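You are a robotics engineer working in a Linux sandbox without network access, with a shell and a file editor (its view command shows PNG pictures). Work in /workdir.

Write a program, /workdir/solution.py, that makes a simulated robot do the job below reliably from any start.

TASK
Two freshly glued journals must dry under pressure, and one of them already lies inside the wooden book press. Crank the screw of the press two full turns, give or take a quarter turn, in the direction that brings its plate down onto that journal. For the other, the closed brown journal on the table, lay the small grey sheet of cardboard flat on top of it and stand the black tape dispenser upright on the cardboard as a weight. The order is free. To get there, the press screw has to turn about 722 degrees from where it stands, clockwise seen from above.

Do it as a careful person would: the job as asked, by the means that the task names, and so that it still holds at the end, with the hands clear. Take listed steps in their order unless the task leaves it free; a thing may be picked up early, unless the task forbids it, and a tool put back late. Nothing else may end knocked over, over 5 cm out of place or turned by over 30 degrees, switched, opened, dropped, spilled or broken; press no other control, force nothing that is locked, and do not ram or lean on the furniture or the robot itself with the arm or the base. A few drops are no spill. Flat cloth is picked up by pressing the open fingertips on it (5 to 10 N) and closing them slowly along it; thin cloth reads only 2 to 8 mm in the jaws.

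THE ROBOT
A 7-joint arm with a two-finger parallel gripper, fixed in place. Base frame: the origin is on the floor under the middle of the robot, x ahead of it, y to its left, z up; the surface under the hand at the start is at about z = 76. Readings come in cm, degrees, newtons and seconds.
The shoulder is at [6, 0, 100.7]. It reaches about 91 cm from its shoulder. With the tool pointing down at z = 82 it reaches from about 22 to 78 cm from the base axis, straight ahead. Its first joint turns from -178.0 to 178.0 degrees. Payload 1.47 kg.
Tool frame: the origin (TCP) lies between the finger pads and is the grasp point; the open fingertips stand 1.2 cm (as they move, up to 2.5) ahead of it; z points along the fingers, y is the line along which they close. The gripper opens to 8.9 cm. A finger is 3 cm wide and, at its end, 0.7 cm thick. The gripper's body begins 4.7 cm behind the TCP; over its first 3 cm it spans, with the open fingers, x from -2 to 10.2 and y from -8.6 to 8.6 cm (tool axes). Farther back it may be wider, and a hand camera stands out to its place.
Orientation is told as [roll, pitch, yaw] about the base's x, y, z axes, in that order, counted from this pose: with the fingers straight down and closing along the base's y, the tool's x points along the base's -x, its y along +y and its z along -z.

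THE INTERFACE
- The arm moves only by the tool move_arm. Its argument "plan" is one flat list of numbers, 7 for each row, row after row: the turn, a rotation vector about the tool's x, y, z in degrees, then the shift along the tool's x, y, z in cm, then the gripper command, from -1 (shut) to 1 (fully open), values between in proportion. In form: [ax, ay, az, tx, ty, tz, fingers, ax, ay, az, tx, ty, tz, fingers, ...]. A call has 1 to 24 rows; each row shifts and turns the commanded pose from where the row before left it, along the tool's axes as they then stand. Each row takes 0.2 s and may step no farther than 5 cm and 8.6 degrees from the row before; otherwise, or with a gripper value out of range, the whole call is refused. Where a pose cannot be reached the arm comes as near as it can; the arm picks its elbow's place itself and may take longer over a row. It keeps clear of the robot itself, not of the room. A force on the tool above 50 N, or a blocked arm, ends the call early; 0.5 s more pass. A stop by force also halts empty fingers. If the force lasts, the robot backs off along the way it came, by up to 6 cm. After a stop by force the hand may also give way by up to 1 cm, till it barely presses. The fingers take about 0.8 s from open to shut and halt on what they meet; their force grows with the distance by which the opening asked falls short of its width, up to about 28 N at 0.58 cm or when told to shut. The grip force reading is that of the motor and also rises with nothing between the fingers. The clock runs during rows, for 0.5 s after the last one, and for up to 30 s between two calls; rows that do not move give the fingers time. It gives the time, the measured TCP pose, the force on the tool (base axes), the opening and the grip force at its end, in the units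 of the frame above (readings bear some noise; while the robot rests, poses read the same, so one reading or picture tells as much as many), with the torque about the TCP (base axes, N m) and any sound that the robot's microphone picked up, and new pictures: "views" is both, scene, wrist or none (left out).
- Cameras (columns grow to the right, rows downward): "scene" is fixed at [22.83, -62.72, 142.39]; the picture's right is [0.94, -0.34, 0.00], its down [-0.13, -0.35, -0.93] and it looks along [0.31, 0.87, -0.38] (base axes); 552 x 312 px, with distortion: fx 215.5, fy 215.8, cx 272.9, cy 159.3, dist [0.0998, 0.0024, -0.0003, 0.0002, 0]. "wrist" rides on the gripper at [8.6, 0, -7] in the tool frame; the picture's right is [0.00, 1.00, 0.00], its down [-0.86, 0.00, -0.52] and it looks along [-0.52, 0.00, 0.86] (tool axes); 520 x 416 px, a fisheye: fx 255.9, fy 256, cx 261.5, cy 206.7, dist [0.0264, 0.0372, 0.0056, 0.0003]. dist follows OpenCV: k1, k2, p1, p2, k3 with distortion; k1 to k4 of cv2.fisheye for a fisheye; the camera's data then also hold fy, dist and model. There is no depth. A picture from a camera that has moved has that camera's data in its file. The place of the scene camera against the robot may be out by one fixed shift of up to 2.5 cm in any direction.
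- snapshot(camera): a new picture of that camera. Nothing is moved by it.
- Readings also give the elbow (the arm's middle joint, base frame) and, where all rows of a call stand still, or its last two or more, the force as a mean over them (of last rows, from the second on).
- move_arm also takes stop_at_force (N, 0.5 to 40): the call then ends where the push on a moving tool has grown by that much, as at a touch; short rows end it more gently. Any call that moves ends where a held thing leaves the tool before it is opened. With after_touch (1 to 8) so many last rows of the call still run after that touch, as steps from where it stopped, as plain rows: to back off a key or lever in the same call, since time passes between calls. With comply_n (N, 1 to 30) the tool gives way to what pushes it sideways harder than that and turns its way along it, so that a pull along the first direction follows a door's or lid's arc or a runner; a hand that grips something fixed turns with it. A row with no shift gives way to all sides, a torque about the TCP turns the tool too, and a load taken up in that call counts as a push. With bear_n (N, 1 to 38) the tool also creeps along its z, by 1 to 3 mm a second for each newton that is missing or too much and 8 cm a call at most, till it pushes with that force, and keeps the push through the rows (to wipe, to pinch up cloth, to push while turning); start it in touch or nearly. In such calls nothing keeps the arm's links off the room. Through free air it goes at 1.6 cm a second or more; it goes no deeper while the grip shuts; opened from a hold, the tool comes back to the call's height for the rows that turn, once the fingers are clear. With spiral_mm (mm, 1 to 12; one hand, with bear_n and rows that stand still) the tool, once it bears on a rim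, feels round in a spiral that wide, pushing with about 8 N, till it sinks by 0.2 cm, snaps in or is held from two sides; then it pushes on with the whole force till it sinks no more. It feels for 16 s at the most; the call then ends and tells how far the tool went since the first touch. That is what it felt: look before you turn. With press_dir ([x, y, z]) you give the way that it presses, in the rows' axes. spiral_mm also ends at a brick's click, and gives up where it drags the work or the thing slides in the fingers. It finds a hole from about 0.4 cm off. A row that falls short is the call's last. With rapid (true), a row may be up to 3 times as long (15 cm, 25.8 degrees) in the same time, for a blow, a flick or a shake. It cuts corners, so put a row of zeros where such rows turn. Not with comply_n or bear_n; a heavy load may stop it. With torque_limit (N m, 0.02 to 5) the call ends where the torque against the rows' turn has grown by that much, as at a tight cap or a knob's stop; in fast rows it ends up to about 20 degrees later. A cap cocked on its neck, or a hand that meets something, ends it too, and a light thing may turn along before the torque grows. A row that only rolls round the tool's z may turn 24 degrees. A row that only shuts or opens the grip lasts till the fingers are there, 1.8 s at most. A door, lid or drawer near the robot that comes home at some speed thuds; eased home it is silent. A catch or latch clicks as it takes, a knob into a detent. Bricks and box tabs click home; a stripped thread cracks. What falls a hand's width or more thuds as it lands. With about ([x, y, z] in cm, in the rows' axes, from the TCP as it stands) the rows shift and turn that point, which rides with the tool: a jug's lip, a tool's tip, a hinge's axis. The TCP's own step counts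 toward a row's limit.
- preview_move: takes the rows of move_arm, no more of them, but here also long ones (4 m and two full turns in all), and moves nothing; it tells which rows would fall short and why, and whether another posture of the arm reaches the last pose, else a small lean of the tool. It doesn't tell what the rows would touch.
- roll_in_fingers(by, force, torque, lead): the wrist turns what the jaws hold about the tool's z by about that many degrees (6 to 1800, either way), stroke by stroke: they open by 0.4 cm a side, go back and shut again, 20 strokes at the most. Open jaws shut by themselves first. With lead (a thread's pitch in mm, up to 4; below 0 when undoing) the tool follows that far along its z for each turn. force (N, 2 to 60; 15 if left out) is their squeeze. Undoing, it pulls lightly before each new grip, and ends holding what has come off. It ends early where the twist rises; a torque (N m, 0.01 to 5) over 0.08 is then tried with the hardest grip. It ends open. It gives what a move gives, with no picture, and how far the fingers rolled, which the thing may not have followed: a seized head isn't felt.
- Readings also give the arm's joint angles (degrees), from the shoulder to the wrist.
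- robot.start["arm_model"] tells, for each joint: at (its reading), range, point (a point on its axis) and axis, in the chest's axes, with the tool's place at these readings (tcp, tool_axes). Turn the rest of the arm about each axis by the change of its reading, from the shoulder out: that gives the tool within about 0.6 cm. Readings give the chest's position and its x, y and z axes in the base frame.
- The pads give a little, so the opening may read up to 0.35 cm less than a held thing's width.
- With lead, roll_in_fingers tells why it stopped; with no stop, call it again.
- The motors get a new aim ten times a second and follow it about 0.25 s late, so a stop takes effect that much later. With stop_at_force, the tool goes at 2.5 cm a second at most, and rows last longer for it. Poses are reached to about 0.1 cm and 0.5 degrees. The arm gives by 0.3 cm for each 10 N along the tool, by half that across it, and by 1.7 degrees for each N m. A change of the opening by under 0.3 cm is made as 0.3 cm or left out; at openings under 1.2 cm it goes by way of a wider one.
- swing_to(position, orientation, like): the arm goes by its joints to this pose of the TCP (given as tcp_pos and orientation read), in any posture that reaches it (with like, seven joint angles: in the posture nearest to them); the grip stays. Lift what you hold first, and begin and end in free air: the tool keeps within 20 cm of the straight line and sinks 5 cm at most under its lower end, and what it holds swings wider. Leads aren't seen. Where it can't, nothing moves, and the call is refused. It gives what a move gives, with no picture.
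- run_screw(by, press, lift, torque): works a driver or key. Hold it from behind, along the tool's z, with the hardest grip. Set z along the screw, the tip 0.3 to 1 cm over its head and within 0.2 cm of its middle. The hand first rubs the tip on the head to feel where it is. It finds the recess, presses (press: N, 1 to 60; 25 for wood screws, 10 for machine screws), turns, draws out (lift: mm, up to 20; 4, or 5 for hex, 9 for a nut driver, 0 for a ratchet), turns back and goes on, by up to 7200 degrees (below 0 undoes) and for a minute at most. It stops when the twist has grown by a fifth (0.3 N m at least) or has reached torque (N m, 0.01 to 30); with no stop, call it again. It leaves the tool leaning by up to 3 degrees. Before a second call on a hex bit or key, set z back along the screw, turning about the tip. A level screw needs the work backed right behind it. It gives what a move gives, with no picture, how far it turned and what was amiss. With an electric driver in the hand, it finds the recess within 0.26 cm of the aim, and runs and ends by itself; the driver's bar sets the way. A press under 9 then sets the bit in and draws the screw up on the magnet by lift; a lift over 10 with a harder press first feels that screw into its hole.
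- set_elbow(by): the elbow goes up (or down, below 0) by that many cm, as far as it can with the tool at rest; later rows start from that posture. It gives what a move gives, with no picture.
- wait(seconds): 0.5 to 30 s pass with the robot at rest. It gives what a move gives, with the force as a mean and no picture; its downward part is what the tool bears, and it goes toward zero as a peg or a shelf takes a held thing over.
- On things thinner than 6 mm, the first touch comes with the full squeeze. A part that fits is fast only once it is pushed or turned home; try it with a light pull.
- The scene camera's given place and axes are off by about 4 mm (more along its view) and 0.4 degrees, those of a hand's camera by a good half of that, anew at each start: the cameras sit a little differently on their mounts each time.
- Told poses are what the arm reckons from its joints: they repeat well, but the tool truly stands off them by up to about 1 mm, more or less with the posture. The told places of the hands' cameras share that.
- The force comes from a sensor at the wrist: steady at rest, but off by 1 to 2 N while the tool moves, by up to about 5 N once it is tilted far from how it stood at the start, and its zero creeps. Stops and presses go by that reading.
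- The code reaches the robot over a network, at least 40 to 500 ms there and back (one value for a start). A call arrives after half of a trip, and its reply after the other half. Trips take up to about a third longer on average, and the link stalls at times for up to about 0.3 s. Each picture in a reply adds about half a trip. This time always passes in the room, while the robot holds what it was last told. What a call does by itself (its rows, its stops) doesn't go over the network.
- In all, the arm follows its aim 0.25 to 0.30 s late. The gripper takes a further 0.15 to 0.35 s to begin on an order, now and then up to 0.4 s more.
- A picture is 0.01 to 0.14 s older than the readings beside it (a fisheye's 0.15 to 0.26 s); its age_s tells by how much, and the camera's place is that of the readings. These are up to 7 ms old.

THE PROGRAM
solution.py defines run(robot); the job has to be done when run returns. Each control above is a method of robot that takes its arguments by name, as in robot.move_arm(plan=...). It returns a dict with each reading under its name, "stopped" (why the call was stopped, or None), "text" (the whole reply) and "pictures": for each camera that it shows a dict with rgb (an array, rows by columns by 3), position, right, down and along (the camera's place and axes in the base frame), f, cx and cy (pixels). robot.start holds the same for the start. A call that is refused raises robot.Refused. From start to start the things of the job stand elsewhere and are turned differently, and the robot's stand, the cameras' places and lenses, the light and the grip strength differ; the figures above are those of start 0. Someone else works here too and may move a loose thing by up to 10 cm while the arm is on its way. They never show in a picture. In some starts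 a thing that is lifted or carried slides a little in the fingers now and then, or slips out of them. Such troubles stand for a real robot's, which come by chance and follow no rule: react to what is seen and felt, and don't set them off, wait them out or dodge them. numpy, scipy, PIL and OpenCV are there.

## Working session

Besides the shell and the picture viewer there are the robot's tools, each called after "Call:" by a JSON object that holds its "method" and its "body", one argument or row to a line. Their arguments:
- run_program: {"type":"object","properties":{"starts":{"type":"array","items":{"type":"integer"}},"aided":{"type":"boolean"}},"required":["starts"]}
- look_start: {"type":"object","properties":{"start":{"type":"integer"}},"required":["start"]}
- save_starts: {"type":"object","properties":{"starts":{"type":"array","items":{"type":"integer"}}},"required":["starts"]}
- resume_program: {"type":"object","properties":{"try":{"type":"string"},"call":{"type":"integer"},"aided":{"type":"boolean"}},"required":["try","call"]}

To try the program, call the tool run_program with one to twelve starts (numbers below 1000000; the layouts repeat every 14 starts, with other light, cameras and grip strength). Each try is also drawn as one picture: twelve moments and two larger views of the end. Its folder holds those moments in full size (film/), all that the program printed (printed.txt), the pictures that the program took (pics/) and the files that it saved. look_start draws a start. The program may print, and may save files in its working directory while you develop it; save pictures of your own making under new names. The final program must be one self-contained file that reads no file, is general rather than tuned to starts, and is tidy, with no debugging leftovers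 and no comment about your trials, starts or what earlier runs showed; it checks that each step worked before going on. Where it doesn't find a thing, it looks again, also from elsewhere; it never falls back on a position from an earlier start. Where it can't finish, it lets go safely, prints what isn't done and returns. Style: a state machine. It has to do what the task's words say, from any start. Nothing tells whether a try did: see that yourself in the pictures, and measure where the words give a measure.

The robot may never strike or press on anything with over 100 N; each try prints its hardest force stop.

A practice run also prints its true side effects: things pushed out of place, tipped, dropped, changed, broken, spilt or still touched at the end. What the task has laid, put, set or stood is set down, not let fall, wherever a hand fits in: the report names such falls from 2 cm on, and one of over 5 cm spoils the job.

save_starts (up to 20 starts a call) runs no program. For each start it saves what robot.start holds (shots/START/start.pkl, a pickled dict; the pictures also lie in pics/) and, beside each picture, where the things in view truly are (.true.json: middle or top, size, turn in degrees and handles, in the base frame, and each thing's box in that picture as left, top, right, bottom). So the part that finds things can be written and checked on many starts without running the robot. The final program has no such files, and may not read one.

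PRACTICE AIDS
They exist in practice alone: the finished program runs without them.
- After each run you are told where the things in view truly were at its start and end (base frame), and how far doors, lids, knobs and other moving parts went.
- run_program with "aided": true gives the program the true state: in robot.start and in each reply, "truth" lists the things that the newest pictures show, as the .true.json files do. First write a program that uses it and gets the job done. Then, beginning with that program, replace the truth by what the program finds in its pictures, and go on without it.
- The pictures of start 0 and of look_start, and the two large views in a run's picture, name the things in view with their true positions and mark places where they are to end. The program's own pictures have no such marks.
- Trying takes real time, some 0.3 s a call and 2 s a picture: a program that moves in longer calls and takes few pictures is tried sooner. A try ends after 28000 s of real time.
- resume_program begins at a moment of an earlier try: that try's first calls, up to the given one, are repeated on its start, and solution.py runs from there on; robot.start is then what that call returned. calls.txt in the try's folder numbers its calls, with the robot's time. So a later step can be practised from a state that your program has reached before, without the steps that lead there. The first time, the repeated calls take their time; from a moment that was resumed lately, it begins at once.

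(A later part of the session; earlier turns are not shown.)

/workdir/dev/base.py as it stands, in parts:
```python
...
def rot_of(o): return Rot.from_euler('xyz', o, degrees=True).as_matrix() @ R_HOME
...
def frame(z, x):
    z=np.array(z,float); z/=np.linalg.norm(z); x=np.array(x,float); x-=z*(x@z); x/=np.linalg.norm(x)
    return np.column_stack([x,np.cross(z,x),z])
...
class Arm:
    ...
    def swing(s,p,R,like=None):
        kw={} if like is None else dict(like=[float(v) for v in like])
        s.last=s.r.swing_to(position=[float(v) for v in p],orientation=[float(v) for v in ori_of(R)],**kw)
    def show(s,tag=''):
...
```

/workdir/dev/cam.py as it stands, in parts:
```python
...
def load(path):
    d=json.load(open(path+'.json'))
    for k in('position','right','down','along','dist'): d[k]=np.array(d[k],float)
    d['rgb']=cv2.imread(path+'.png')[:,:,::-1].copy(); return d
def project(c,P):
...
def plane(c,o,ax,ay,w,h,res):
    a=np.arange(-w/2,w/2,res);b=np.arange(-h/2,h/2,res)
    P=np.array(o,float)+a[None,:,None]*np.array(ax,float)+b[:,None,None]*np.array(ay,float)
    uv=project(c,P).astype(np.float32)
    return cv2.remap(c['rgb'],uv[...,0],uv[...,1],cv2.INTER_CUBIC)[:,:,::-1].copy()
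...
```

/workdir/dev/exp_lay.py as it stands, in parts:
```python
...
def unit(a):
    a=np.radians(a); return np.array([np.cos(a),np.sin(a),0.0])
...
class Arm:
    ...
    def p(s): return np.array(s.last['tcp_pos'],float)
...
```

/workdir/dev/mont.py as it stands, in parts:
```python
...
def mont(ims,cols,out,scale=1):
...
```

View /workdir/pics/m.png

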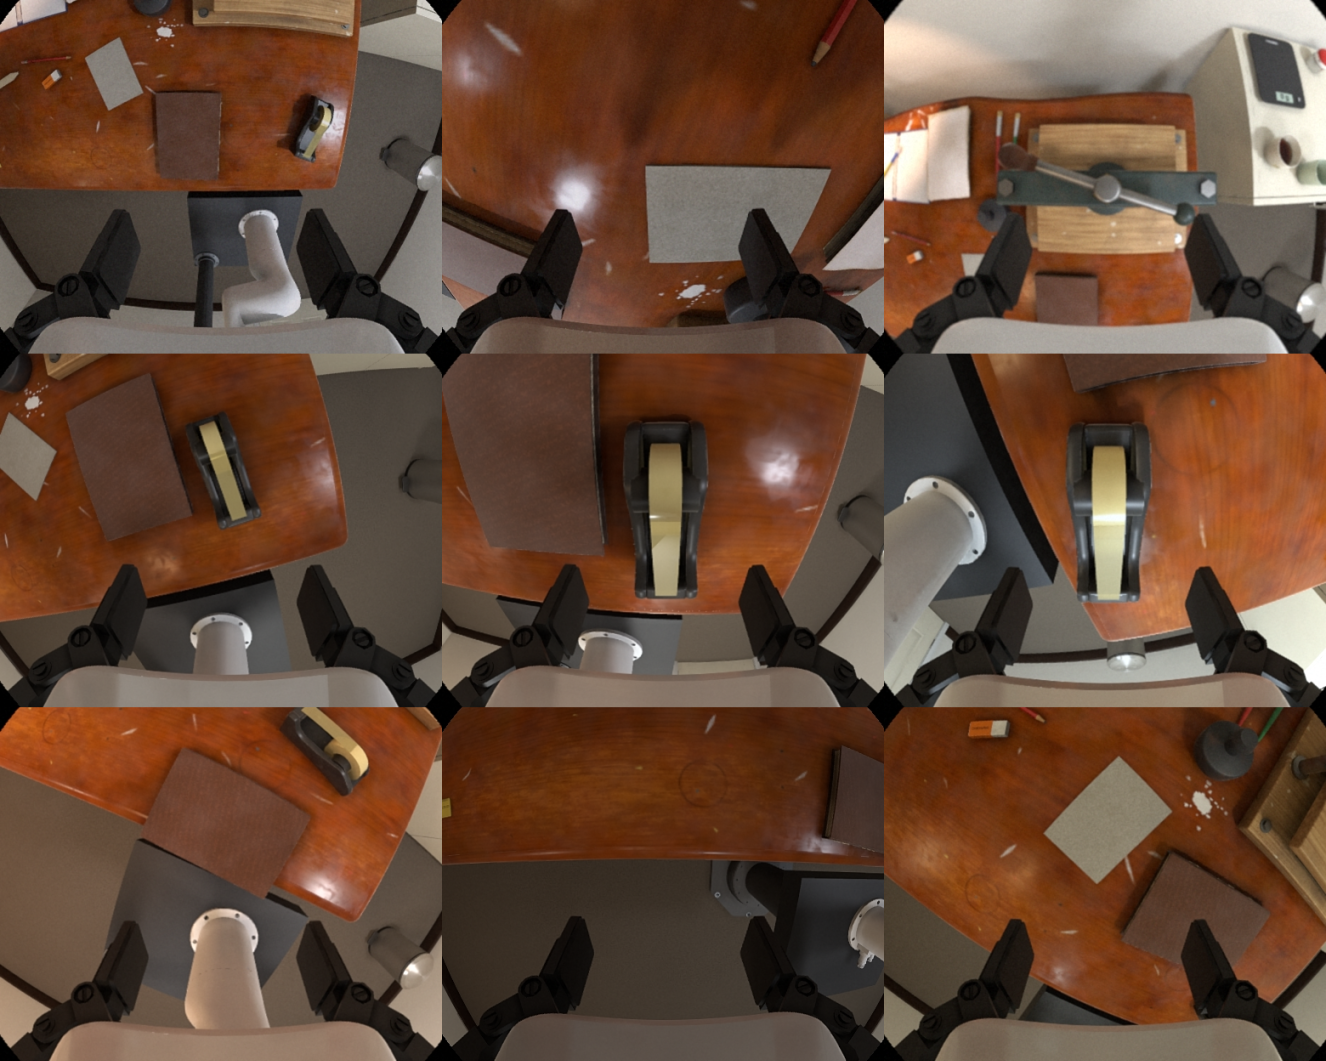

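```bash
cd /workdir; cat > dev/t.py <<'E'
import sys,pickle,glob; sys.path.insert(0,'dev')
from cam import *; from base import unit
np.set_printoptions(precision=2,suppress=True,linewidth=170)
out={}
for f in sorted(glob.glob('runs/008_start*/data.pkl')):
    D=pickle.load(open(f,'rb')); ref=None
    for n,d in D.items():
        c=d['pictures']['wrist']; K=d['known']
        L=np.log(cv2.GaussianBlur(c['rgb'].astype(np.float32),(0,0),.7)+8); F=np.dstack([L[...,0]-L[...,1],L[...,1]-L[...,2],L[...,1]])
        m=(F[...,0]>.5)&(F[...,1]>.45); w=np.median(F[m],0)
        if ref is None: ref=w
        def col(P):
            uv=np.round(project(c,np.array(P))).astype(int); ok=(uv[:,0]>=0)&(uv[:,0]<520)&(uv[:,1]>=0)&(uv[:,1]<416); uv=uv[ok]
            return np.median(F[uv[:,1],uv[:,0]],0)-[ref[0],ref[1],w[2]]
        g=lambda p,r,z:[[p[0]+a,p[1]+b,z] for a in np.linspace(-r,r,9) for b in np.linspace(-r,r,9)]
        add=lambda k,v:out.setdefault(k,[]).append(v)
        add('wood',w-ref)
        if n in('survey','board','hover'): add('board '+n,col(g(K['grey board']['centre'],3,76.2)))
        if n in('survey','journal'): add('journal '+n,col(g(D['survey']['known']['brown journal front board']['centre'],5,78.2))) if 'brown journal front board' in D['survey']['known'] else 0
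        if n in('survey','disp','dhover'):
            T=K['tape dispenser']; u=unit(T['yaw']); v=unit(T['yaw']+90); dc=np.array(T['centre'])
            add('tape '+n,col([dc+a*u+[0,0,2.9] for a in np.linspace(-4,3,15)])); add('body '+n,col([dc+a*u+b*v for a in np.linspace(-6,6,15) for b in(-2.,2.)]))
        if n in('press','top'):
            pv=np.array(K['press screw']['pivot']); u=unit(72)
            add('beam '+n,col([[pv[0]+a,pv[1]+b,94.1] for a in(-1.5,0,1.5) for b in np.linspace(-13,13,27)]))
            add('bar '+n,col([pv+u*r for r in(-7,-6,-5,-4,-3,3,4,5,6,7)])); add('ball '+n,col(g(pv-9.8*u,.8,100))); add('handle '+n,col(g(pv+10*u,.6,105)))
            add('platen '+n,col(g(pv+[-7,0,0],2,84.9)))
for k,v in sorted(out.items()): print(k.ljust(16),*np.percentile(np.array(v),[0,50,100],axis=0).T)
E
python3 dev/t.py
```

```text
ball press       [-0.74 -0.73 -0.7 ] [-0.69 -0.65 -0.64] [0.03 0.1  0.22]
ball top         [-0.75 -0.72 -0.71] [-0.68 -0.65 -0.62] [-0.    0.08  0.16]
bar press        [-0.62 -0.59 -0.53] [-0.69 -0.64 -0.59] [0.13 0.53 0.85]
bar top          [-0.62 -0.6  -0.59] [-0.7  -0.66 -0.64] [0.45 0.69 0.87]
beam press       [-0.74 -0.72 -0.7 ] [-0.69 -0.66 -0.64] [0.02 0.08 0.11]
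beam top         [-0.74 -0.72 -0.71] [-0.69 -0.66 -0.65] [0.17 0.21 0.26]
board board      [-0.61 -0.61 -0.6 ] [-0.67 -0.65 -0.62] [0.85 0.87 0.9 ]
board hover      [-0.62 -0.61 -0.59] [-0.68 -0.65 -0.64] [0.81 0.86 0.95]
board survey     [-0.61 -0.61 -0.59] [-0.67 -0.65 -0.63] [0.82 0.83 0.85]
body dhover      [-0.63 -0.62 -0.6 ] [-0.73 -0.7  -0.67] [-0.35 -0.21  0.04]
body disp        [-0.65 -0.62 -0.6 ] [-0.73 -0.7  -0.69] [-0.32 -0.16 -0.07]
body survey      [-0.63 -0.6  -0.56] [-0.69 -0.65 -0.56] [-0.18  0.18  0.64]
handle press     [-0.26 -0.22 -0.2 ] [-0.45 -0.42 -0.4 ] [-0.32 -0.28 -0.11]
handle top       [-0.28 -0.27 -0.24] [-0.49 -0.46 -0.45] [-0.4  -0.27 -0.17]
journal journal  [-0.31 -0.3  -0.3 ] [-0.56 -0.54 -0.52] [0.05 0.1  0.16]
journal survey   [-0.31 -0.3  -0.29] [-0.55 -0.53 -0.52] [0.   0.08 0.13]
platen press     [-0.46 -0.45 -0.42] [-0.44 -0.41 -0.39] [0.7  0.81 0.87]
platen top       [-0.46 -0.45 -0.42] [-0.43 -0.42 -0.39] [0.76 0.84 0.89]
tape dhover      [-0.62 -0.6  -0.57] [-0.54 -0.42 -0.33] [0.78 0.89 1.07]
tape disp        [-0.61 -0.59 -0.56] [-0.42 -0.39 -0.35] [0.76 0.89 0.92]
tape survey      [-0.61 -0.58 -0.57] [-0.46 -0.4  -0.33] [0.78 0.89 0.95]
wood             [-0.03 -0.01  0.01] [-0.11 -0.02  0.08] [-0.21 -0.02  0.26]
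```

```bash
cd /workdir; mkdir -p src
cat > src/1_vision.py <<'E'
"""Put two freshly glued journals under pressure.

The press is cranked down two turns by its handle. The cardboard is slid part
way over the desk's edge, taken by its faces and laid on the brown journal, and
the tape dispenser is stood on it. Things are found with the wrist camera.

Units are cm, degrees and newtons; places are in the robot's base frame.
"""

from collections import Counter, namedtuple

import cv2
import numpy as np
from scipy import ndimage, stats
from scipy.spatial.transform import Rotation

# ---------------------------------------------------------------- dimensions

DESK_Z = 76.0
CARD_SIZE = np.array([14.8, 10.5])
CARD_THICKNESS = 0.22
JOURNAL_SIZE = np.array([21.6, 15.0])
JOURNAL_HEIGHT = 2.22
DISPENSER_SIZE = np.array([15.0, 5.8])
PRESS_SIZE = np.array([36.0, 26.0])
BEAM_SIZE = np.array([34.4, 5.2])
BEAM_HEIGHT = 18.1
CRANK_RADIUS = 10.0
CRANK_TRAVEL = (19.5, 27.0)         # heights of the crank's bar over the desk
SCREW_PITCH = 0.8

JAWS_OPEN = 8.9
CAMERA_MOUNT = np.array([8.6, 0.0, -7.0])
SHOULDER = np.array([6.0, 0.0, 100.7])

UP = np.array([0.0, 0.0, 1.0])


# ------------------------------------------------------------------ geometry

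def unit(angle):
    """The level unit vector at this angle from the base's x."""
    return np.array([np.cos(np.radians(angle)), np.sin(np.radians(angle)), 0.0])


def angle_of(vector):
    return float(np.degrees(np.arctan2(vector[1], vector[0])))


def wrap(angle, period=360.0):
    """The angle's smallest equivalent, given that it repeats with period."""
    return (angle + period / 2) % period - period / 2


def at_height(point, z):
    return np.array([point[0], point[1], z])


def level_distance(a, b):
    return float(np.hypot(a[0] - b[0], a[1] - b[1]))


def lattice(*axes):
    """All combinations of the axes' values, one to a row."""
    return np.stack(np.meshgrid(*axes, indexing="ij"), -1).reshape(-1, len(axes))


def span(half, step):
    """Evenly spaced values from -half to half, with zero among them."""
    count = int(np.ceil(half / step))
    return np.linspace(-half, half, 2 * count + 1)


def patch(size, z=0.0, step=1.0):
    """Points that fill a level rectangle."""
    return lattice(span(size[0] / 2, step), span(size[1] / 2, step), [z])


def outline(size, z=0.0):
    """Points along the sides of a level rectangle."""
    a, b = size[0] / 2, size[1] / 2
    return np.vstack([lattice(span(a, 1.0), [-b, b], [z]),
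                      lattice([-a, a], span(b, 1.0), [z])])


def ring(x, radius, z):
    """Points on a level circle about (x, 0, z)."""
    return np.array([[x, 0.0, z] + radius * unit(a) for a in range(0, 360, 30)])


def placed(points, poses):
    """A thing's points at each of the poses (x, y, z, yaw)."""
    poses = np.atleast_2d(poses)
    yaw = np.radians(poses[:, 3:])
    cos, sin = np.cos(yaw), np.sin(yaw)
    x, y, z = points.T
    turned = np.stack([cos * x - sin * y, sin * x + cos * y, np.zeros_like(yaw) + z], -1)
    return turned + poses[:, None, :3]


class Place(namedtuple("Place", "point yaw quality")):
    """Where a thing was seen; yaw is the direction of its length."""

    def local(self, points):
        """Level coordinates of points along and across the thing."""
        offset = np.asarray(points) - self.point
        return np.stack([offset @ unit(self.yaw), offset @ unit(self.yaw + 90)], -1)

    def gap(self, size, points):
        """How far points lie outside the thing's footprint (negative inside)."""
        return np.max(np.abs(self.local(points)) - size / 2, axis=-1)

    def spread(self, points):
        """Points of the thing in the base frame."""
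        return placed(points, [*self.point, self.yaw])[0]


# -------------------------------------------------------------------- vision

# A tone is (log red/green, log green/blue, log green) less that of the desk's
# wood, which takes out the colour and the strength of the light.
Colour = namedtuple("Colour", "tone spread")
WOOD = Colour((0.0, 0.0, 0.0), (0.28, 0.36, 1.0))
CARD_GREY = Colour((-0.61, -0.65, 0.88), (0.16, 0.16, 0.52))
JOURNAL_BROWN = Colour((-0.31, -0.54, 0.10), (0.13, 0.15, 0.58))
IRON_GREEN = Colour((-0.73, -0.66, 0.10), (0.09, 0.14, 0.75))
STEEL = Colour((-0.58, -0.63, 0.70), (0.09, 0.13, 0.70))
HANDLE_BROWN = Colour((-0.24, -0.44, -0.30), (0.16, 0.15, 0.65))
TAPE_YELLOW = Colour((-0.59, -0.42, 0.90), (0.10, 0.16, 0.65))
PLASTIC_BLACK = Colour((-0.58, -0.68, -0.45), (0.18, 0.17, 0.85))

# A part of a model is a set of points that show a colour (weight above zero)
# or must not show it (below zero). The first part covers the thing's middle.
Part = namedtuple("Part", "points colour weight")


def slab_model(size, colour):
    """A rectangle of one colour, with its origin in the middle of its top."""
    margins = (0.2, 0.5, 1.0)
    return [Part(patch(size - 3.0, step=1.5), colour, 0.2),
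            Part(np.vstack([outline(size - 2 * m) for m in margins]), colour, 0.4),
            Part(np.vstack([outline(size + 2 * m) for m in margins]), colour, -0.4)]


def dispenser_model():
    """The upright dispenser, with its origin in the middle of its foot."""
    along = span(5.0, 0.5)
    walls = lattice(span(7.0, 0.5), [-2.3, -1.8, 1.8, 2.3], [4.2])
    ends = lattice([-7.2, -6.9, 6.9, 7.2], [-2.2, -1.7, 1.7, 2.2], [4.6])
    around = [outline(DISPENSER_SIZE + 2 * m, 4.6) for m in (0.4, 0.9)]
    return [Part(lattice(along, [-0.6, 0.0, 0.6], [6.5]), TAPE_YELLOW, 0.3),
            Part(lattice(along, [-1.4, 1.4], [6.5]), TAPE_YELLOW, -0.1),
            Part(walls, PLASTIC_BLACK, 0.25),
            Part(ends, PLASTIC_BLACK, 0.1),
            Part(np.vstack(around), PLASTIC_BLACK, -0.25)]


def crank_model():
    """The crank, with its origin in the hub and its handle on the x axis."""
    along = [r * side for r in np.arange(2.5, 7.6, 0.5) for side in (-1, 1)]
    handle = [ring(CRANK_RADIUS, r, z) for r, z in ((0.7, 1), (0.8, 3.5), (1.0, 5.7), (0.5, 7))]
    return [Part(np.vstack([lattice(along, [-0.4, 0.0, 0.4], [0.0]), ring(0, 1.1, 1.0)]), STEEL, 0.25),
            Part(lattice(along, [-1.0, 1.0], [0.0]), STEEL, -0.15),
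            Part(np.vstack(handle), HANDLE_BROWN, 0.3),
            Part(ring(CRANK_RADIUS, 1.6, 5.7), HANDLE_BROWN, -0.1),
            Part(ring(-9.8, 1.0, 0.0), IRON_GREEN, 0.12),
            Part(ring(-9.8, 1.8, 0.0), IRON_GREEN, -0.08)]


CARD = slab_model(CARD_SIZE, CARD_GREY)
JOURNAL = slab_model(JOURNAL_SIZE, JOURNAL_BROWN)
BEAM = slab_model(BEAM_SIZE, IRON_GREEN)
DISPENSER = dispenser_model()
CRANK = crank_model()


def raw_tones(rgb):
    """The picture's tones, and the median tone of the wood in it or None."""
    logs = np.log(cv2.GaussianBlur(rgb.astype(np.float32), (0, 0), 0.7) + 8.0)
    red, green, blue = cv2.split(logs)
    tones = np.dstack([red - green, green - blue, green])
    wooden = (tones[..., 0] > 0.5) & (tones[..., 1] > 0.45)
    return tones, np.median(tones[wooden], axis=0) if wooden.mean() > 0.02 else None


class View:
    """One picture of the wrist camera, which can be asked about points in space."""

    def __init__(self, picture, tcp, axes, opening, wood=None):
        self.camera = picture
        tones, wood_here = raw_tones(picture["rgb"])
        self.wood = wood_here if wood is None else wood
        if self.wood is None:
            raise Trouble("the desk is not in view")
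        exposure = (self.wood if wood_here is None else wood_here)[2]
        self.tones = tones - np.float32([self.wood[0], self.wood[1], exposure])
        self.clear = self._clear_of_hand(tcp, axes, opening)
        self._likeness = {}

    def pixels(self, points):
        """Columns and rows of points in the fisheye picture."""
        camera = self.camera
        offset = points - np.asarray(camera["position"])
        x, y, z = (offset @ np.asarray(camera[axis]) for axis in ("right", "down", "along"))
        radius = np.hypot(x, y) + 1e-9
        theta = np.minimum(np.arctan2(radius, z), 1.4)
        scale = theta * np.polyval([*camera["dist"][3::-1], 1.0], theta ** 2) / radius
        return camera["cx"] + camera["f"] * x * scale, camera["cy"] + camera["fy"] * y * scale

    def _clear_of_hand(self, tcp, axes, opening):
        """1 where the picture shows the room, 0 on the hand and the lens's rim."""
        camera = self.camera
        clear = np.zeros(self.tones.shape[:2], np.float32)
        cv2.circle(clear, (int(camera["cx"]), int(camera["cy"])), int(1.15 * camera["f"]), 1.0, -1)
        inner, tip = opening / 2 - 0.15, fingertip_lead(opening) + 0.15
        boxes = [lattice([-3.0, 3.8], span(6.0, 2.0), [-5.0])]
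        for side in (-1, 1):
            for thickness, front in ((1.1, tip), (1.7, tip - 1.5), (2.7, tip - 3.8), (4.6, tip - 5.3)):
                boxes.append(lattice([-1.7, 1.7], [side * inner, side * (inner + thickness)], [-6.0, front]))
        for box in boxes:
            corners = np.column_stack(self.pixels(tcp + box @ axes.T))
            cv2.fillConvexPoly(clear, cv2.convexHull(np.int32(corners)), 0.0)
        return clear

    def sample(self, points, colour):
        """For each point, how like the colour it looks and whether it is in view."""
        if colour not in self._likeness:
            deviation = (self.tones - np.float32(colour.tone)) / np.float32(colour.spread)
            self._likeness[colour] = 1.0 / (1.0 + np.sum(deviation ** 2, axis=-1) ** 3)
        columns, rows = self.pixels(points)
        return (ndimage.map_coordinates(self._likeness[colour], [rows, columns], order=1),
                ndimage.map_coordinates(self.clear, [rows, columns], order=0))

    def share(self, points, colour):
        """The share of the points in view that show the colour."""
        like, seen = self.sample(points, colour)
        return float(np.sum(like * seen) / max(np.sum(seen), 1.0))


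def agreement(views, model, poses, stride=1):
    """How well the model fits at each pose (-1 to 1), and how much of it is in view."""
    score, in_view = np.zeros(len(poses)), np.zeros(len(poses))
    for part in model:
        points = placed(part.points[::stride], poses)
        for view in views:
            like, seen = view.sample(points, part.colour)
            score += part.weight * np.mean((2 * like - 1) * seen, axis=1)
            in_view += abs(part.weight) * np.mean(seen, axis=1)
    return score / len(views), in_view / len(views)


def refine(views, model, pose, steps):
    """Climb to the best fit near pose; returns its score and its Place."""
    moves = lattice(*[[0.0, -step, step] if step else [0.0] for step in steps])
    for scale in (1.0, 0.5, 0.25, 0.12):
        for _ in range(8):
            poses = pose + scale * moves
            score, in_view = agreement(views, model, poses)
            best = int(np.argmax(score))
            pose = poses[best]
            if best == 0:
                break
    return score[best], Place(pose[:3], float(pose[3]), score[best] / max(in_view[best], 0.7))


def find(view, model, z, centre, reach, quality=0.55):
    """The model's best Place at height z within reach of centre, or None."""
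    spots = lattice(span(reach, 1.0), span(reach, 1.0), [0.0]) + at_height(centre, z)
    like, seen = view.sample(spots, model[0].colour)
    spots = spots[np.where(seen > 0, like > 0.3, reach < 16)]
    if len(spots) == 0:
        return None
    poses = [np.column_stack([spots, np.full(len(spots), yaw)]) for yaw in range(0, 180, 12)]
    scores = np.concatenate([agreement([view], model, batch, stride=5)[0] for batch in poses])
    poses = np.vstack(poses)
    fits = []
    for _ in range(4):
        pose = poses[np.argmax(scores)]
        fits.append(refine([view], model, pose, (0.6, 0.6, 0.0, 5.0)))
        alike = np.linalg.norm(poses[:, :2] - pose[:2], axis=1) < 4.0
        scores[alike & (np.abs(wrap(poses[:, 3] - pose[3], 180)) < 40)] = -1.0
    fits = [fit for fit in fits if fit[1].quality >= quality]
    return max(fits, key=lambda fit: fit[0])[1] if fits else None


def find_crank(views, pivot):
    """The crank's Place on the screw at pivot (yaw points to the handle), or None."""
    heights = DESK_Z + np.arange(*CRANK_TRAVEL, 0.5)
    poses = lattice([pivot[0]], [pivot[1]], heights, np.arange(0.0, 360.0, 3.0))
    best = poses[np.argmax(agreement(views, CRANK, poses)[0])]
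    crank = refine(views, CRANK, best, (0.0, 0.0, 0.4, 2.0))[1]
    return crank if crank.quality >= 0.45 else None


def find_desk_edge(view, ys):
    """The desk's near edge as the line x = a + b y, looked for at ys, or None."""
    step, window = 0.1, 25
    xs = np.arange(8.0, 45.0, step)
    like, seen = view.sample(lattice(xs, ys, [DESK_Z - 0.8]).reshape(len(xs), len(ys), 3), WOOD)
    taper = np.linspace(0.3, 1.0, window)
    kernel = np.concatenate([-taper, [0.0], taper[::-1]]) / (2 * taper.sum())
    rise = ndimage.correlate1d((2 * like - 1) * seen, kernel, axis=0, mode="nearest")
    sharp = rise.max(axis=0) > 0.7
    if sharp.sum() < 10:
        return None
    edge_x, edge_y = xs[rise.argmax(axis=0)][sharp], ys[sharp]
    slope, offset = stats.siegelslopes(edge_x, edge_y)
    straight = np.abs(edge_x - offset - slope * edge_y) < 0.4
    return (offset, slope) if straight.mean() > 0.6 else None
E
cat > dev/vtest.py <<'E'
import sys,pickle,glob,json,os,time; sys.path.insert(0,'dev')
exec(open('src/1_vision.py').read())
from base import rot_of
class Trouble(Exception): pass
def fingertip_lead(w): return 2.5-1.24*(w/8.9)**2.3
np.set_printoptions(precision=2,suppress=True,linewidth=170)
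def mk(d,wood=None): return View(d['pictures']['wrist'],np.array(d['tcp_pos']),rot_of(d['orientation']),d['opening'],wood)
out={}
def rec(k,s,pl,c,yaw,per=180):
    if pl is None: print('MISS',k,s); return
    e=[*(pl.point[:2]-c[:2]),wrap(pl.yaw-yaw,per),pl.quality,pl.point[2]]
    if np.hypot(*e[:2])>1.2 or abs(e[2])>8: print('BAD',k,s,np.array(e)); return
    out.setdefault(k,[]).append(e)
def three(v,K,s,n,which='bjd'):
    if 'b' in which: t=K['grey board']; rec('card '+n,s,find(v,CARD,76.2,[42,12],45),t['centre'],t['yaw']+90)
    if 'j' in which: t=K['sewn journal']; rec('journal '+n,s,find(v,JOURNAL,78.2,[42,12],45),t['centre'],t['yaw']+90)
    if 'd' in which: t=K['tape dispenser']; rec('disp '+n,s,find(v,DISPENSER,76,[42,12],45,.4),t['centre'],t['yaw'])
if __name__=='__main__':
  t0=time.time()
  for f in sorted(glob.glob('runs/008_start*/data.pkl')):
    D=pickle.load(open(f,'rb')); s=f.split('/')[1]; w=mk(D['survey']).wood; V={n:mk(d,w) for n,d in D.items()}
    for d in D.values(): d['known']['sewn journal']=D['survey']['known']['sewn journal']
    for n,wh in dict(survey='bjd',board='b',hover='b',journal='j',disp='d',dhover='d').items(): three(V[n],D[n]['known'],s,n,wh)
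    pv=D['top']['known']['press screw']['pivot']
    for n in('press','top'):
        b=find(V[n],BEAM,94.1,[70,0],30,.4); rec('beam '+n,s,b,pv,90)
    rec('crank',s,find_crank([V['press'],V['top']],b.point),pv,72,360)
    for n in('survey','edge'):
        e=find_desk_edge(V[n],np.arange(30,66.,1))
        if e is None: print('MISS edge',n,s)
        else: out.setdefault('edge '+n,[]).append([e[0]+45*e[1]-pv[0]+54.5,e[1]])
  print(time.time()-t0)
  if len(sys.argv)>1:
   for s in sorted(int(x) for x in os.listdir('shots')):
    d=pickle.load(open(f'shots/{s}/start.pkl','rb')); K={}
    for k in ('scene','wrist'):
        for t in json.load(open(f'shots/{s}/pics/000_{k}.true.json'))['things']: K[t['name']]=t
    three(mk(d),K,s,'start')
  for k,v in sorted(out.items()): print(k.ljust(16),*np.percentile(np.array(v),[0,50,100],axis=0).T)
  from mont import mont
  im=D['dhover']['pictures']['wrist']['rgb'][:,:,::-1].copy(); im[V['dhover'].clear==0,1]+=60; cv2.imwrite('pics/m.png',im)
E
python3 dev/vtest.py all
```

```text
BAD beam top 008_start13 [ 0.42 -1.55 -0.25  0.46 94.1 ]
MISS crank 008_start13
BAD disp survey 008_start2 [ 2.22  1.62  0.75  0.59 76.  ]
BAD beam top 008_start2 [ 0.05 -2.57 -1.    0.4  94.1 ]
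MISS crank 008_start2
MISS disp survey 008_start23
BAD card hover 008_start23 [-2.53 -4.1   0.5   0.92 76.2 ]
BAD disp disp 008_start3 [-0.75 -1.33 -1.1   0.62 76.  ]
BAD disp survey 008_start6 [ 0.3   1.6   0.6   0.71 76.  ]
BAD beam top 008_start6 [-0.2  -2.61 -0.85  0.44 94.1 ]
MISS crank 008_start6
MISS disp survey 008_start7
MISS disp survey 008_start8
BAD beam press 008_start8 [ 0.15 -2.1   0.25  0.55 94.1 ]
11.415451288223267
BAD card start 1 [-0.9  -1.37 -0.95  0.75 76.2 ]
BAD journal start 1 [-0.85 -0.88  0.35  0.9  78.2 ]
MISS disp start 5
BAD disp start 7 [-1.2   0.47 -0.6   0.71 76.  ]
MISS disp start 8
MISS disp start 9
MISS disp start 12
MISS disp start 23
BAD disp start 35 [-1.3   0.15  1.4   0.59 76.  ]
MISS disp start 36
BAD disp start 37 [-1.55 -0.15 -1.    0.73 76.  ]
MISS card start 40
BAD disp start 40 [-1.33 -0.93  0.75  0.64 76.  ]
MISS disp start 44
MISS disp start 49
MISS disp start 51
beam press       [-0.63 -0.2   0.25] [-0.12  0.02  0.15] [-0.4  -0.35 -0.25] [0.54 0.61 0.64] [94.1 94.1 94.1]
beam top         [0.15 0.23 0.3 ] [-0.68 -0.25  0.35] [-0.4  -0.25  0.35] [0.46 0.49 0.51] [94.1 94.1 94.1]
card board       [-0.35  0.16  0.4 ] [-0.03  0.12  0.85] [-0.85  0.12  0.6 ] [0.92 0.98 1.  ] [76.2 76.2 76.2]
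card hover       [-0.28  0.15  0.47] [-0.15 -0.03  0.33] [-0.6   0.    0.75] [0.84 0.97 0.99] [76.2 76.2 76.2]
card start       [-0.75 -0.2   0.28] [-0.88 -0.2   0.37] [-0.85  0.    1.5 ] [0.56 0.85 0.94] [76.2 76.2 76.2]
card survey      [-0.28  0.11  0.55] [-0.35 -0.06  0.8 ] [-0.85  0.    0.6 ] [0.88 0.91 0.97] [76.2 76.2 76.2]
crank            [0.15 0.23 0.3 ] [-0.68 -0.25  0.35] [-0.48  0.26  0.74] [0.58 0.61 0.74] [100.05 100.3  100.55]
disp dhover      [0.  0.1 0.7] [-0.3  -0.01  0.15] [-0.75  0.45  1.9 ] [0.58 0.72 0.88] [76. 76. 76.]
disp disp        [-1.05 -0.2   0.82] [-1.1   0.17  0.58] [-0.45  0.    0.85] [0.68 0.78 0.85] [76. 76. 76.]
disp start       [-1.05 -0.27  0.83] [-1.17 -0.15  0.58] [-1.5  -0.35  2.1 ] [0.45 0.67 0.95] [76. 76. 76.]
disp survey      [0.27 0.4  0.55] [0.12 0.19 0.39] [-1.75 -0.15  0.  ] [0.52 0.54 0.67] [76. 76. 76.]
edge edge        [-0.8 -0.6 -0.3] [0.   0.   0.01]
edge survey      [-0.6  -0.13  0.1 ] [-0.    0.    0.01]
journal journal  [-0.2   0.14  0.25] [-0.67 -0.04  0.75] [-1.   0.   0.5] [0.87 0.93 0.98] [78.2 78.2 78.2]
journal start    [-0.75 -0.22  0.28] [-1.1  -0.18  0.52] [-0.65  0.    0.6 ] [0.76 0.9  0.96] [78.2 78.2 78.2]
journal survey   [-0.08  0.23  0.62] [-0.2   0.08  0.68] [-0.4  0.   0.6] [0.85 0.9  0.93] [78.2 78.2 78.2]
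```

View /workdir/pics/m.png

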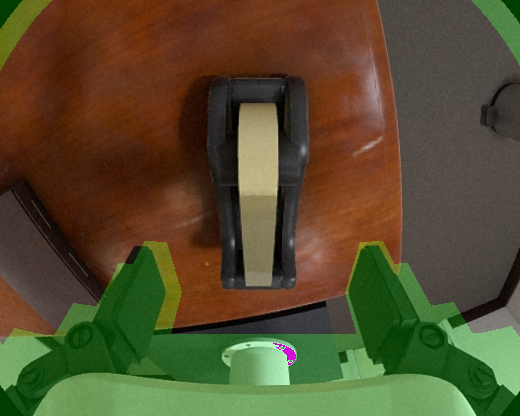

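```bash
cd /workdir; cat > dev/t.py <<'E'
import sys; sys.path.insert(0,'dev')
from vtest import *; from mont import mont; from cam import plane
L=lambda s:pickle.load(open(f'runs/008_start{s}/data.pkl','rb'))
def maps(v,c,yaw,w,h,res,cols):
    u,n=unit(yaw),unit(yaw-90)
    a=np.arange(-w/2,w/2,res);b=np.arange(-h/2,h/2,res)
    P=np.array(c,float)+a[None,:,None]*u+b[:,None,None]*n
    im=plane(v.camera,c,u,n,w,h,res)
    m=np.dstack([v.sample(P,k)[0]*255 for k in cols]).astype(np.uint8)
    return np.vstack([im,m])
if __name__=='__main__':
  ims=[]
  for s,n in[(13,'top'),(2,'top'),(8,'press')]:
    D=L(s); v=mk(D[n],mk(D['survey']).wood); pv=D[n]['known']['press screw']['pivot']
    ims.append(maps(v,at_height(pv,94.1),90,42,18,.1,[STEEL,IRON_GREEN,HANDLE_BROWN]))
  for s,n in[(23,'survey'),(7,'survey'),(8,'survey'),(3,'disp'),(2,'dhover'),(6,'dhover')]:
    D=L(s); v=mk(D[n],mk(D['survey']).wood); t=D[n]['known']['tape dispenser']
    ims.append(maps(v,at_height(t['centre'],80.5),t['yaw'],28,12,1/15,[PLASTIC_BLACK,TAPE_YELLOW,WOOD]))
  mont(ims,3,'pics/m.png')
E
python3 dev/t.py
```

```text
(no output)
```

View /workdir/pics/m.png

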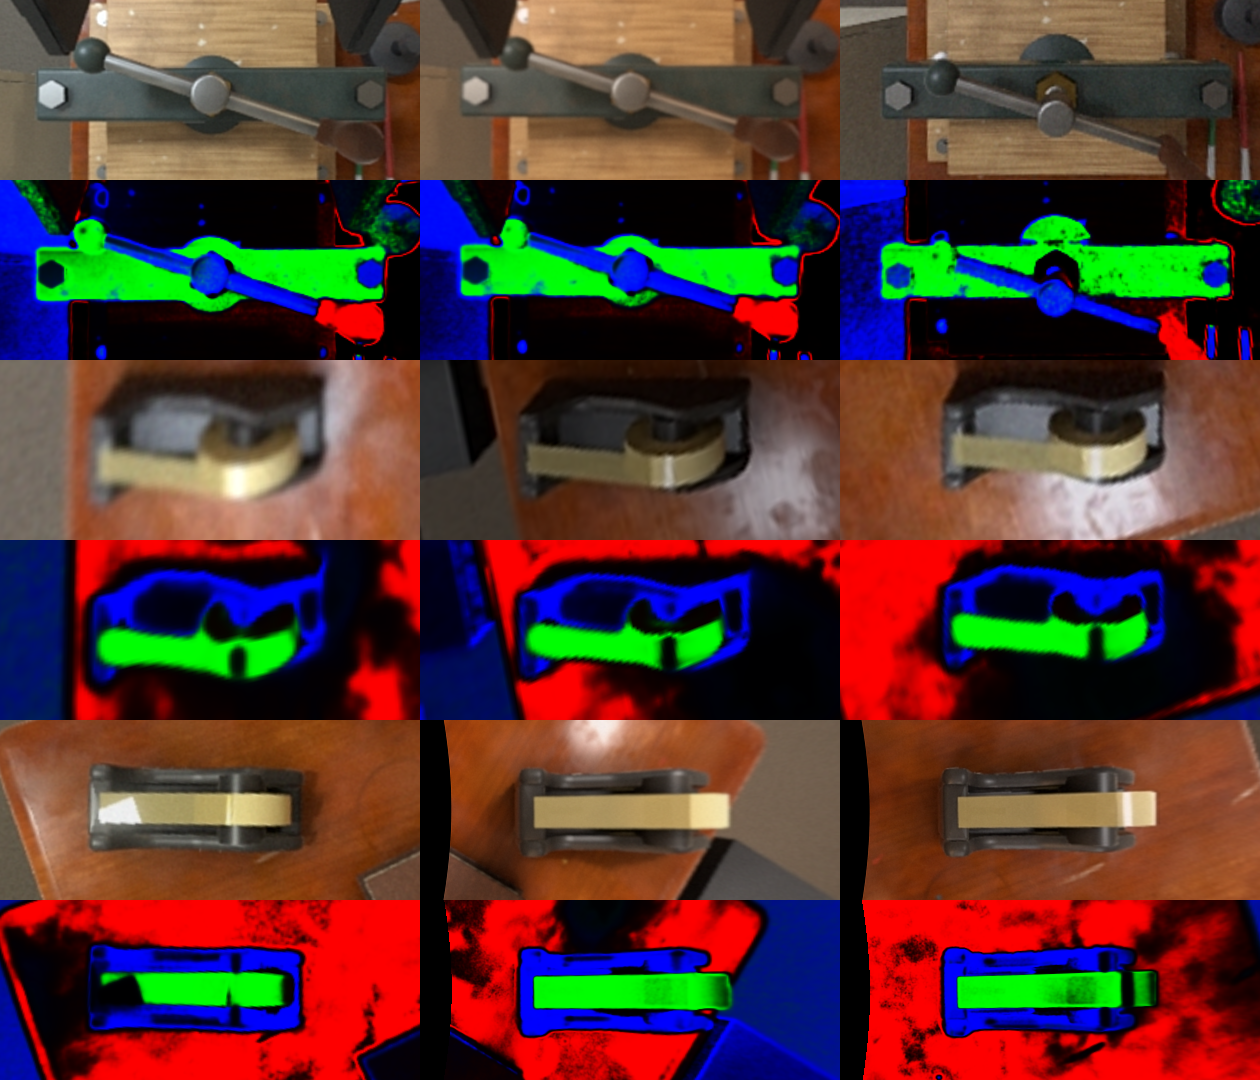

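```bash
cd /workdir; python3 - <<'E'
import re
s=open('src/1_vision.py').read()
a=s.index('# A part of a model is'); b=s.index('def raw_tones')
s=s[:a]+'''# A part of a model is a set of points that show a colour (weight above zero)
# or must not show it (below zero). The first part covers the thing's middle.
# A model looks the same after a turn by period; fits below quality don't count.
Part = namedtuple("Part", "points colour weight")
Model = namedtuple("Model", "parts period quality")


def slab_model(size, colour):
    """A rectangle of one colour, with its origin in the middle of its top."""
    margins = (0.2, 0.5, 1.0)
    return Model([Part(patch(size - 3.0, step=1.5), colour, 0.2),
                  Part(np.vstack([outline(size - 2 * m) for m in margins]), colour, 0.4),
                  Part(np.vstack([outline(size + 2 * m) for m in margins]), colour, -0.4)],
                 period=180, quality=0.58)


def beam_model():
    """The press's green beam with a bolt at each end; the screw is at its origin."""
    length, width = BEAM_SIZE / 2
    along = mirrored(np.arange(4.5, 14.0))
    bolts = np.vstack([ring(x, r, 0.4) for x in mirrored([15.6]) for r in (0.5, 0.95)])
    shoulders = lattice(mirrored([13.4, 13.9]), span(1.0, 0.5), [0.0])
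    corners = lattice(mirrored([length - 0.2, length - 0.6]), mirrored([1.6, 2.1]), [0.0])
    beyond = lattice(mirrored([length + 0.3, length + 0.8, length + 1.5]), span(2.0, 1.0), [0.0])
    return Model([Part(lattice(along, mirrored([1.0, width - 0.6, width - 0.25]), [0.0]), IRON_GREEN, 0.3),
                  Part(lattice(along, mirrored([width + 0.25, width + 0.7]), [0.0]), IRON_GREEN, -0.25),
                  Part(np.vstack([shoulders, corners]), IRON_GREEN, 0.2),
                  Part(np.vstack([bolts, beyond]), IRON_GREEN, -0.25)],
                 period=180, quality=0.5)


def dispenser_model():
    """The upright dispenser: origin in the middle of its foot, the roll toward x."""
    def on_walls(xs, ys):
        points = lattice(xs, ys, [0.0])
        points[:, 2] = np.interp(points[:, 0], [-6.3, -4.0, -2.0, 0.0, 2.6, 7.3], [5.6, 3.8, 3.3, 3.7, 4.6, 2.2])
        return points

    def on_tape(xs, ys):
        points = lattice(xs, ys, [0.0])
        points[:, 2] = np.interp(points[:, 0], [-6.6, 2.6, 3.6, 4.6], [5.8, 7.2, 7.0, 6.5])
        return points

    tape, walls = np.arange(-6.2, 4.7, 0.45), span(7.0, 0.5)
    around = np.vstack([on_walls(walls, mirrored([3.2, 3.7])), on_walls(mirrored([7.9, 8.4]), span(2.5, 0.4))])
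    return Model([Part(on_tape(tape, [-0.65, 0.0, 0.65]), TAPE_YELLOW, 0.33),
                  Part(on_tape(tape, mirrored([1.3])), TAPE_YELLOW, -0.12),
                  Part(on_walls(walls, mirrored([1.8, 2.4])), PLASTIC_BLACK, 0.25),
                  Part(on_walls([-7.25, -6.9], span(2.2, 0.4)), PLASTIC_BLACK, 0.1),
                  Part(around, PLASTIC_BLACK, -0.2)],
                 period=360, quality=0.45)


def crank_model():
    """The crank, with its origin in the hub and its handle on the x axis."""
    along = mirrored(np.arange(2.5, 7.6, 0.5))
    bar = lattice(along, [-0.4, 0.0, 0.4], [0.0])
    handle = [ring(CRANK_RADIUS, r, z) for r, z in ((0.7, 1), (0.8, 3.5), (1.0, 5.7), (0.5, 7))]
    return Model([Part(np.vstack([bar, ring(0, 1.1, 1.0)]), STEEL, 0.25),
                  Part(lattice(along, mirrored([1.0]), [0.0]), STEEL, -0.15),
                  Part(np.vstack(handle), HANDLE_BROWN, 0.3),
                  Part(ring(CRANK_RADIUS, 1.6, 5.7), HANDLE_BROWN, -0.1),
                  Part(ring(-9.8, 1.0, 0.0), IRON_GREEN, 0.12),
                  Part(ring(-9.8, 1.8, 0.0), IRON_GREEN, -0.08)],
                 period=360, quality=0.45)


CARD = slab_model(CARD_SIZE, CARD_GREY)
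JOURNAL = slab_model(JOURNAL_SIZE, JOURNAL_BROWN)
BEAM = beam_model()
DISPENSER = dispenser_model()
CRANK = crank_model()


'''+s[b:]
s=s.replace('''def patch(size''','''def mirrored(values):
    """The values and their negatives."""
    return np.concatenate([np.negative(values), values])


def patch(size''')
s=s.replace('for part in model:','for part in model.parts:')
s=s.replace('PLASTIC_BLACK = Colour((-0.58, -0.68, -0.45), (0.18, 0.17, 0.85))','PLASTIC_BLACK = Colour((-0.60, -0.70, -0.25), (0.18, 0.16, 1.0))')
s=s.replace('def find(view, model, z, centre, reach, quality=0.55):','def find(view, model, z, centre, reach):')
s=s.replace('''    like, seen = view.sample(spots, model[0].colour)
    spots = spots[np.where(seen > 0, like > 0.3, reach < 16)]
''','''    core = model.parts[0]
    like, seen = view.sample(spots + UP * core.points[:, 2].mean(), core.colour)
    coloured = (like * seen > 0.5).reshape(len(span(reach, 1.0)), -1)
    spots = spots[ndimage.binary_dilation(coloured, iterations=2).ravel()]
''')
s=s.replace('range(0, 180, 12)','range(0, model.period, 12)').replace('pose[3], 180)) < 40','pose[3], model.period)) < 40').replace('>= quality]','>= model.quality]').replace('crank.quality >= 0.45','crank.quality >= CRANK.quality')
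s=s.replace("inner, tip = opening / 2 - 0.15, fingertip_lead(opening) + 0.15","inner, tip = opening / 2 - 0.3, fingertip_lead(opening) + 0.25")
s=s.replace("lattice([-3.0, 3.8], span(6.0, 2.0), [-5.0])","lattice([-3.0, 3.3], span(6.0, 2.0), [-5.0])")
s=s.replace("((1.1, tip), (1.7, tip - 1.5), (2.7, tip - 3.8), (4.6, tip - 5.3))","((1.5, tip), (2.0, tip - 1.5), (2.9, tip - 4.0), (4.6, tip - 5.5))")
open('src/1_vision.py','w').write(s)
t=open('dev/vtest.py').read()
t=t.replace(",45,.4),t['centre'],t['yaw'])",",45),t['centre'],t['yaw'],360)").replace(",30,.4)",",30)")
open('dev/vtest.py','w').write(t)
E
python3 dev/vtest.py all
```

```text
BAD disp dhover 008_start11 [   0.05   -0.08 -179.9     0.78   76.  ]
BAD disp disp 008_start13 [ -0.5   -1.52 178.9    0.78  76.  ]
MISS beam press 008_start13
BAD card hover 008_start23 [-2.53 -4.1   0.6   0.92 76.2 ]
BAD disp dhover 008_start23 [  -0.07    0.02 -179.75    0.84   76.  ]
MISS beam press 008_start23
BAD disp disp 008_start3 [ -0.73  -1.62 178.85   0.74  76.  ]
MISS beam top 008_start3Traceback (most recent call last):
  File "/workdir/dev/vtest.py", line 27, in <module>
    rec('crank',s,find_crank([V['press'],V['top']],b.point),pv,72,360)
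                                                   ^^^^^^^
AttributeError: 'NoneType' object has no attribute 'point'
```

```bash
cd /workdir; sed -i 's/ndimage.binary_dilation(coloured, iterations=2)/ndimage.binary_dilation(coloured, iterations=3)/' src/1_vision.py; cat > dev/t2.py <<'E'
import sys; sys.path.insert(0,'dev')
from t import *
for s,n in[(11,'dhover'),(13,'disp'),(23,'dhover'),(3,'disp')]:
    D=L(s); v=mk(D[n],mk(D['survey']).wood); t=D[n]['known']['tape dispenser']
    for f in(0,180):
        sc,pl=refine([v],DISPENSER,np.array([*t['centre'][:2],76,t['yaw']+f]),(.6,.6,0,5))
        print(s,n,f,round(sc,2),pl.point-t['centre'],[round(v.share(pl.spread(p.points),p.colour),2) for p in DISPENSER.parts])
E
python3 dev/t2.py;  python3 dev/vtest.py all | grep -v 'BAD disp start.*17[0-9]\.'
```

```text
11 dhover 0 0.76 [ 0.9  -0.15 -3.6 ] [0.83, 0.0, 0.87, 0.67, 0.0]
11 dhover 180 0.78 [ 0.07 -0.08 -3.6 ] [0.81, 0.0, 0.9, 0.9, 0.07]
13 disp 0 0.75 [-0.15 -0.45 -3.6 ] [0.84, 0.0, 0.88, 0.55, 0.0]
13 disp 180 0.78 [-0.52 -1.5  -3.6 ] [0.84, 0.0, 0.9, 0.71, 0.0]
23 dhover 0 0.79 [-0.08  0.15 -3.6 ] [0.87, 0.0, 0.93, 0.9, 0.18]
23 dhover 180 0.83 [-0.23  0.   -3.6 ] [0.88, 0.0, 0.9, 0.95, 0.06]
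3 disp 0 0.71 [-0.23 -0.37 -3.6 ] [0.8, 0.0, 0.86, 0.57, 0.0]
3 disp 180 0.74 [-0.75 -1.58 -3.6 ] [0.81, 0.0, 0.85, 0.72, 0.0]
BAD disp dhover 008_start11 [   0.05   -0.08 -179.9     0.78   76.  ]
BAD disp disp 008_start13 [ -0.5   -1.52 178.9    0.78  76.  ]
MISS beam press 008_start13
BAD card hover 008_start23 [-2.53 -4.1   0.6   0.92 76.2 ]
BAD disp dhover 008_start23 [  -0.07    0.02 -179.75    0.84   76.  ]
MISS beam press 008_start23
BAD disp disp 008_start3 [ -0.73  -1.62 178.85   0.74  76.  ]
MISS beam top 008_start3Traceback (most recent call last):
  File "/workdir/dev/vtest.py", line 27, in <module>
    rec('crank',s,find_crank([V['press'],V['top']],b.point),pv,72,360)
                                                   ^^^^^^^
AttributeError: 'NoneType' object has no attribute 'point'
```

```bash
cd /workdir; cat > dev/t2.py <<'E'
import sys; sys.path.insert(0,'dev')
from t import *
ims=[]
for s,n in[(13,'press'),(23,'press'),(3,'top')]:
    D=L(s); v=mk(D[n],mk(D['survey']).wood); pv=D[n]['known']['press screw']['pivot']
    sc,pl=refine([v],BEAM,np.array([*pv[:2],94.1,90]),(.6,.6,0,5))
    print(s,n,round(sc,2),pl.point-pv,[round(v.share(pl.spread(p.points),p.colour),2) for p in BEAM.parts])
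    print(agreement([v],BEAM,np.array([[*pv[:2],94.1,y] for y in (84,90,96)]),5)[0])
E
python3 dev/t2.py
```

```text
13 press 0.86 [ 0.07  0.08 -5.7 ] [0.9, 0.03, 0.96, 0.1]
[0.14 0.89 0.06]
23 press 0.75 [-0.15  0.   -5.7 ] [0.81, 0.05, 0.96, 0.2]
[0.18 0.72 0.12]
3 top 0.7 [ 0.15 -0.08 -5.7 ] [0.74, 0.04, 0.81, 0.03]
[0.18 0.65 0.19]
```

```bash
cd /workdir; python3 - <<'E'
s=open('src/1_vision.py').read()
s=s.replace('''    poses = [np.column_stack([spots, np.full(len(spots), yaw)]) for yaw in range(0, model.period, 12)]
''','''    yaw_step = np.degrees(1.2 / np.abs(core.points[:, 0]).max())
    poses = [np.column_stack([spots, np.full(len(spots), yaw)]) for yaw in np.arange(0, model.period, yaw_step)]
''')
s=s.replace('''                  Part(on_tape(tape, mirrored([1.3])), TAPE_YELLOW, -0.12),
                  Part(on_walls(walls, mirrored([1.8, 2.4])), PLASTIC_BLACK, 0.25),
                  Part(on_walls([-7.25, -6.9], span(2.2, 0.4)), PLASTIC_BLACK, 0.1),
                  Part(around, PLASTIC_BLACK, -0.2)],''','''                  Part(on_tape(tape, mirrored([1.3])), TAPE_YELLOW, -0.1),
                  Part(on_walls(walls, mirrored([1.8, 2.4])), PLASTIC_BLACK, 0.2),
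                  Part(on_walls(walls, mirrored([3.2, 3.7])), PLASTIC_BLACK, -0.12),
                  Part(on_walls(mirrored([6.6, 7.1]), mirrored([1.4, 1.8, 2.2])), PLASTIC_BLACK, 0.15),
                  Part(on_walls(mirrored([7.8, 8.3]), span(2.4, 0.4)), PLASTIC_BLACK, -0.13)],''')
s=s.replace("TAPE_YELLOW, 0.33)","TAPE_YELLOW, 0.3)")
s=s.replace('''    around = np.vstack([on_walls(walls, mirrored([3.2, 3.7])), on_walls(mirrored([7.9, 8.4]), span(2.5, 0.4))])
''','')
open('src/1_vision.py','w').write(s)
E
python3 dev/vtest.py all
```

```text
BAD disp disp 008_start11 [  -0.8    -0.15 -179.32    0.88   76.  ]
BAD disp disp 008_start13 [ -0.47  -1.5  179.46   0.81  76.  ]
BAD disp disp 008_start2 [   0.82    0.53 -179.58    0.91   76.  ]
BAD card hover 008_start23 [-2.53 -4.1   0.38  0.92 76.2 ]
BAD disp disp 008_start23 [  -1.15   -0.05 -179.82    0.92   76.  ]
BAD disp dhover 008_start23 [  -0.07    0.03 -178.62    0.76   76.  ]
BAD disp disp 008_start3 [ -0.67  -1.43 178.81   0.76  76.  ]
BAD disp disp 008_start6 [   0.15    0.7  -179.97    0.85   76.  ]
BAD disp disp 008_start7 [  -1.07   -0.13 -179.16    0.86   76.  ]
BAD disp dhover 008_start7 [  0.02  -0.22 179.59   0.76  76.  ]
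BAD disp disp 008_start8 [ -0.33   0.35 179.99   0.96  76.  ]
20.04487371444702
BAD card start 1 [-0.9  -1.37 -0.95  0.75 76.2 ]
BAD journal start 1 [-0.85 -0.88  0.35  0.9  78.2 ]
MISS disp start 8
MISS card start 16
BAD disp start 18 [ -0.1   -0.25 179.44   0.9   76.  ]
MISS disp start 23
MISS card start 40
MISS disp start 49
MISS disp start 51
beam press       [-0.58 -0.07  0.28] [-0.12  0.07  0.5 ] [-0.23 -0.18  0.42] [0.75 0.83 0.87] [94.1 94.1 94.1]
beam top         [-0.21  0.24  0.35] [-0.2  -0.05  0.28] [-0.83 -0.18  0.42] [0.66 0.73 0.77] [94.1 94.1 94.1]
card board       [-0.35  0.16  0.38] [-0.03  0.15  0.87] [-0.72  0.21  0.5 ] [0.92 0.99 1.  ] [76.2 76.2 76.2]
card hover       [-0.3   0.15  0.4 ] [-0.1  -0.02  0.4 ] [-0.66 -0.04  0.31] [0.86 0.97 0.99] [76.2 76.2 76.2]
card start       [-0.75 -0.2   0.32] [-0.88 -0.23  0.37] [-0.72  0.15  1.5 ] [0.6  0.85 0.94] [76.2 76.2 76.2]
card survey      [-0.28  0.11  0.55] [-0.35 -0.06  0.8 ] [-0.72  0.05  0.5 ] [0.88 0.91 0.97] [76.2 76.2 76.2]
crank            [-0.21  0.24  0.35] [-0.2  -0.05  0.28] [-0.5   0.38  0.74] [0.59 0.69 0.73] [ 99.75 100.17 101.  ]
disp dhover      [0.02 0.16 0.85] [-0.22 -0.01  0.18] [0.24 1.18 1.98] [0.72 0.75 0.91] [76. 76. 76.]
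disp start       [-1.   -0.23  0.25] [-0.85 -0.07  0.72] [-2.63 -0.08  1.21] [0.5  0.72 0.92] [76. 76. 76.]
disp survey      [-0.2   0.39  0.73] [0.03 0.16 0.53] [-1.38 -0.52  1.55] [0.61 0.64 0.84] [76. 76. 76.]
edge edge        [-0.8 -0.6 -0.3] [0.   0.   0.01]
edge survey      [-0.6  -0.13  0.1 ] [-0.    0.    0.01]
journal journal  [-0.27  0.14  0.26] [-0.68 -0.04  0.75] [-0.89  0.    0.43] [0.87 0.93 0.98] [78.2 78.2 78.2]
journal start    [-0.73 -0.22  0.32] [-1.1  -0.2   0.52] [-0.89  0.04  0.97] [0.76 0.9  0.96] [78.2 78.2 78.2]
journal survey   [-0.08  0.23  0.6 ] [-0.2   0.08  0.68] [-0.29  0.    0.43] [0.85 0.9  0.93] [78.2 78.2 78.2]
```

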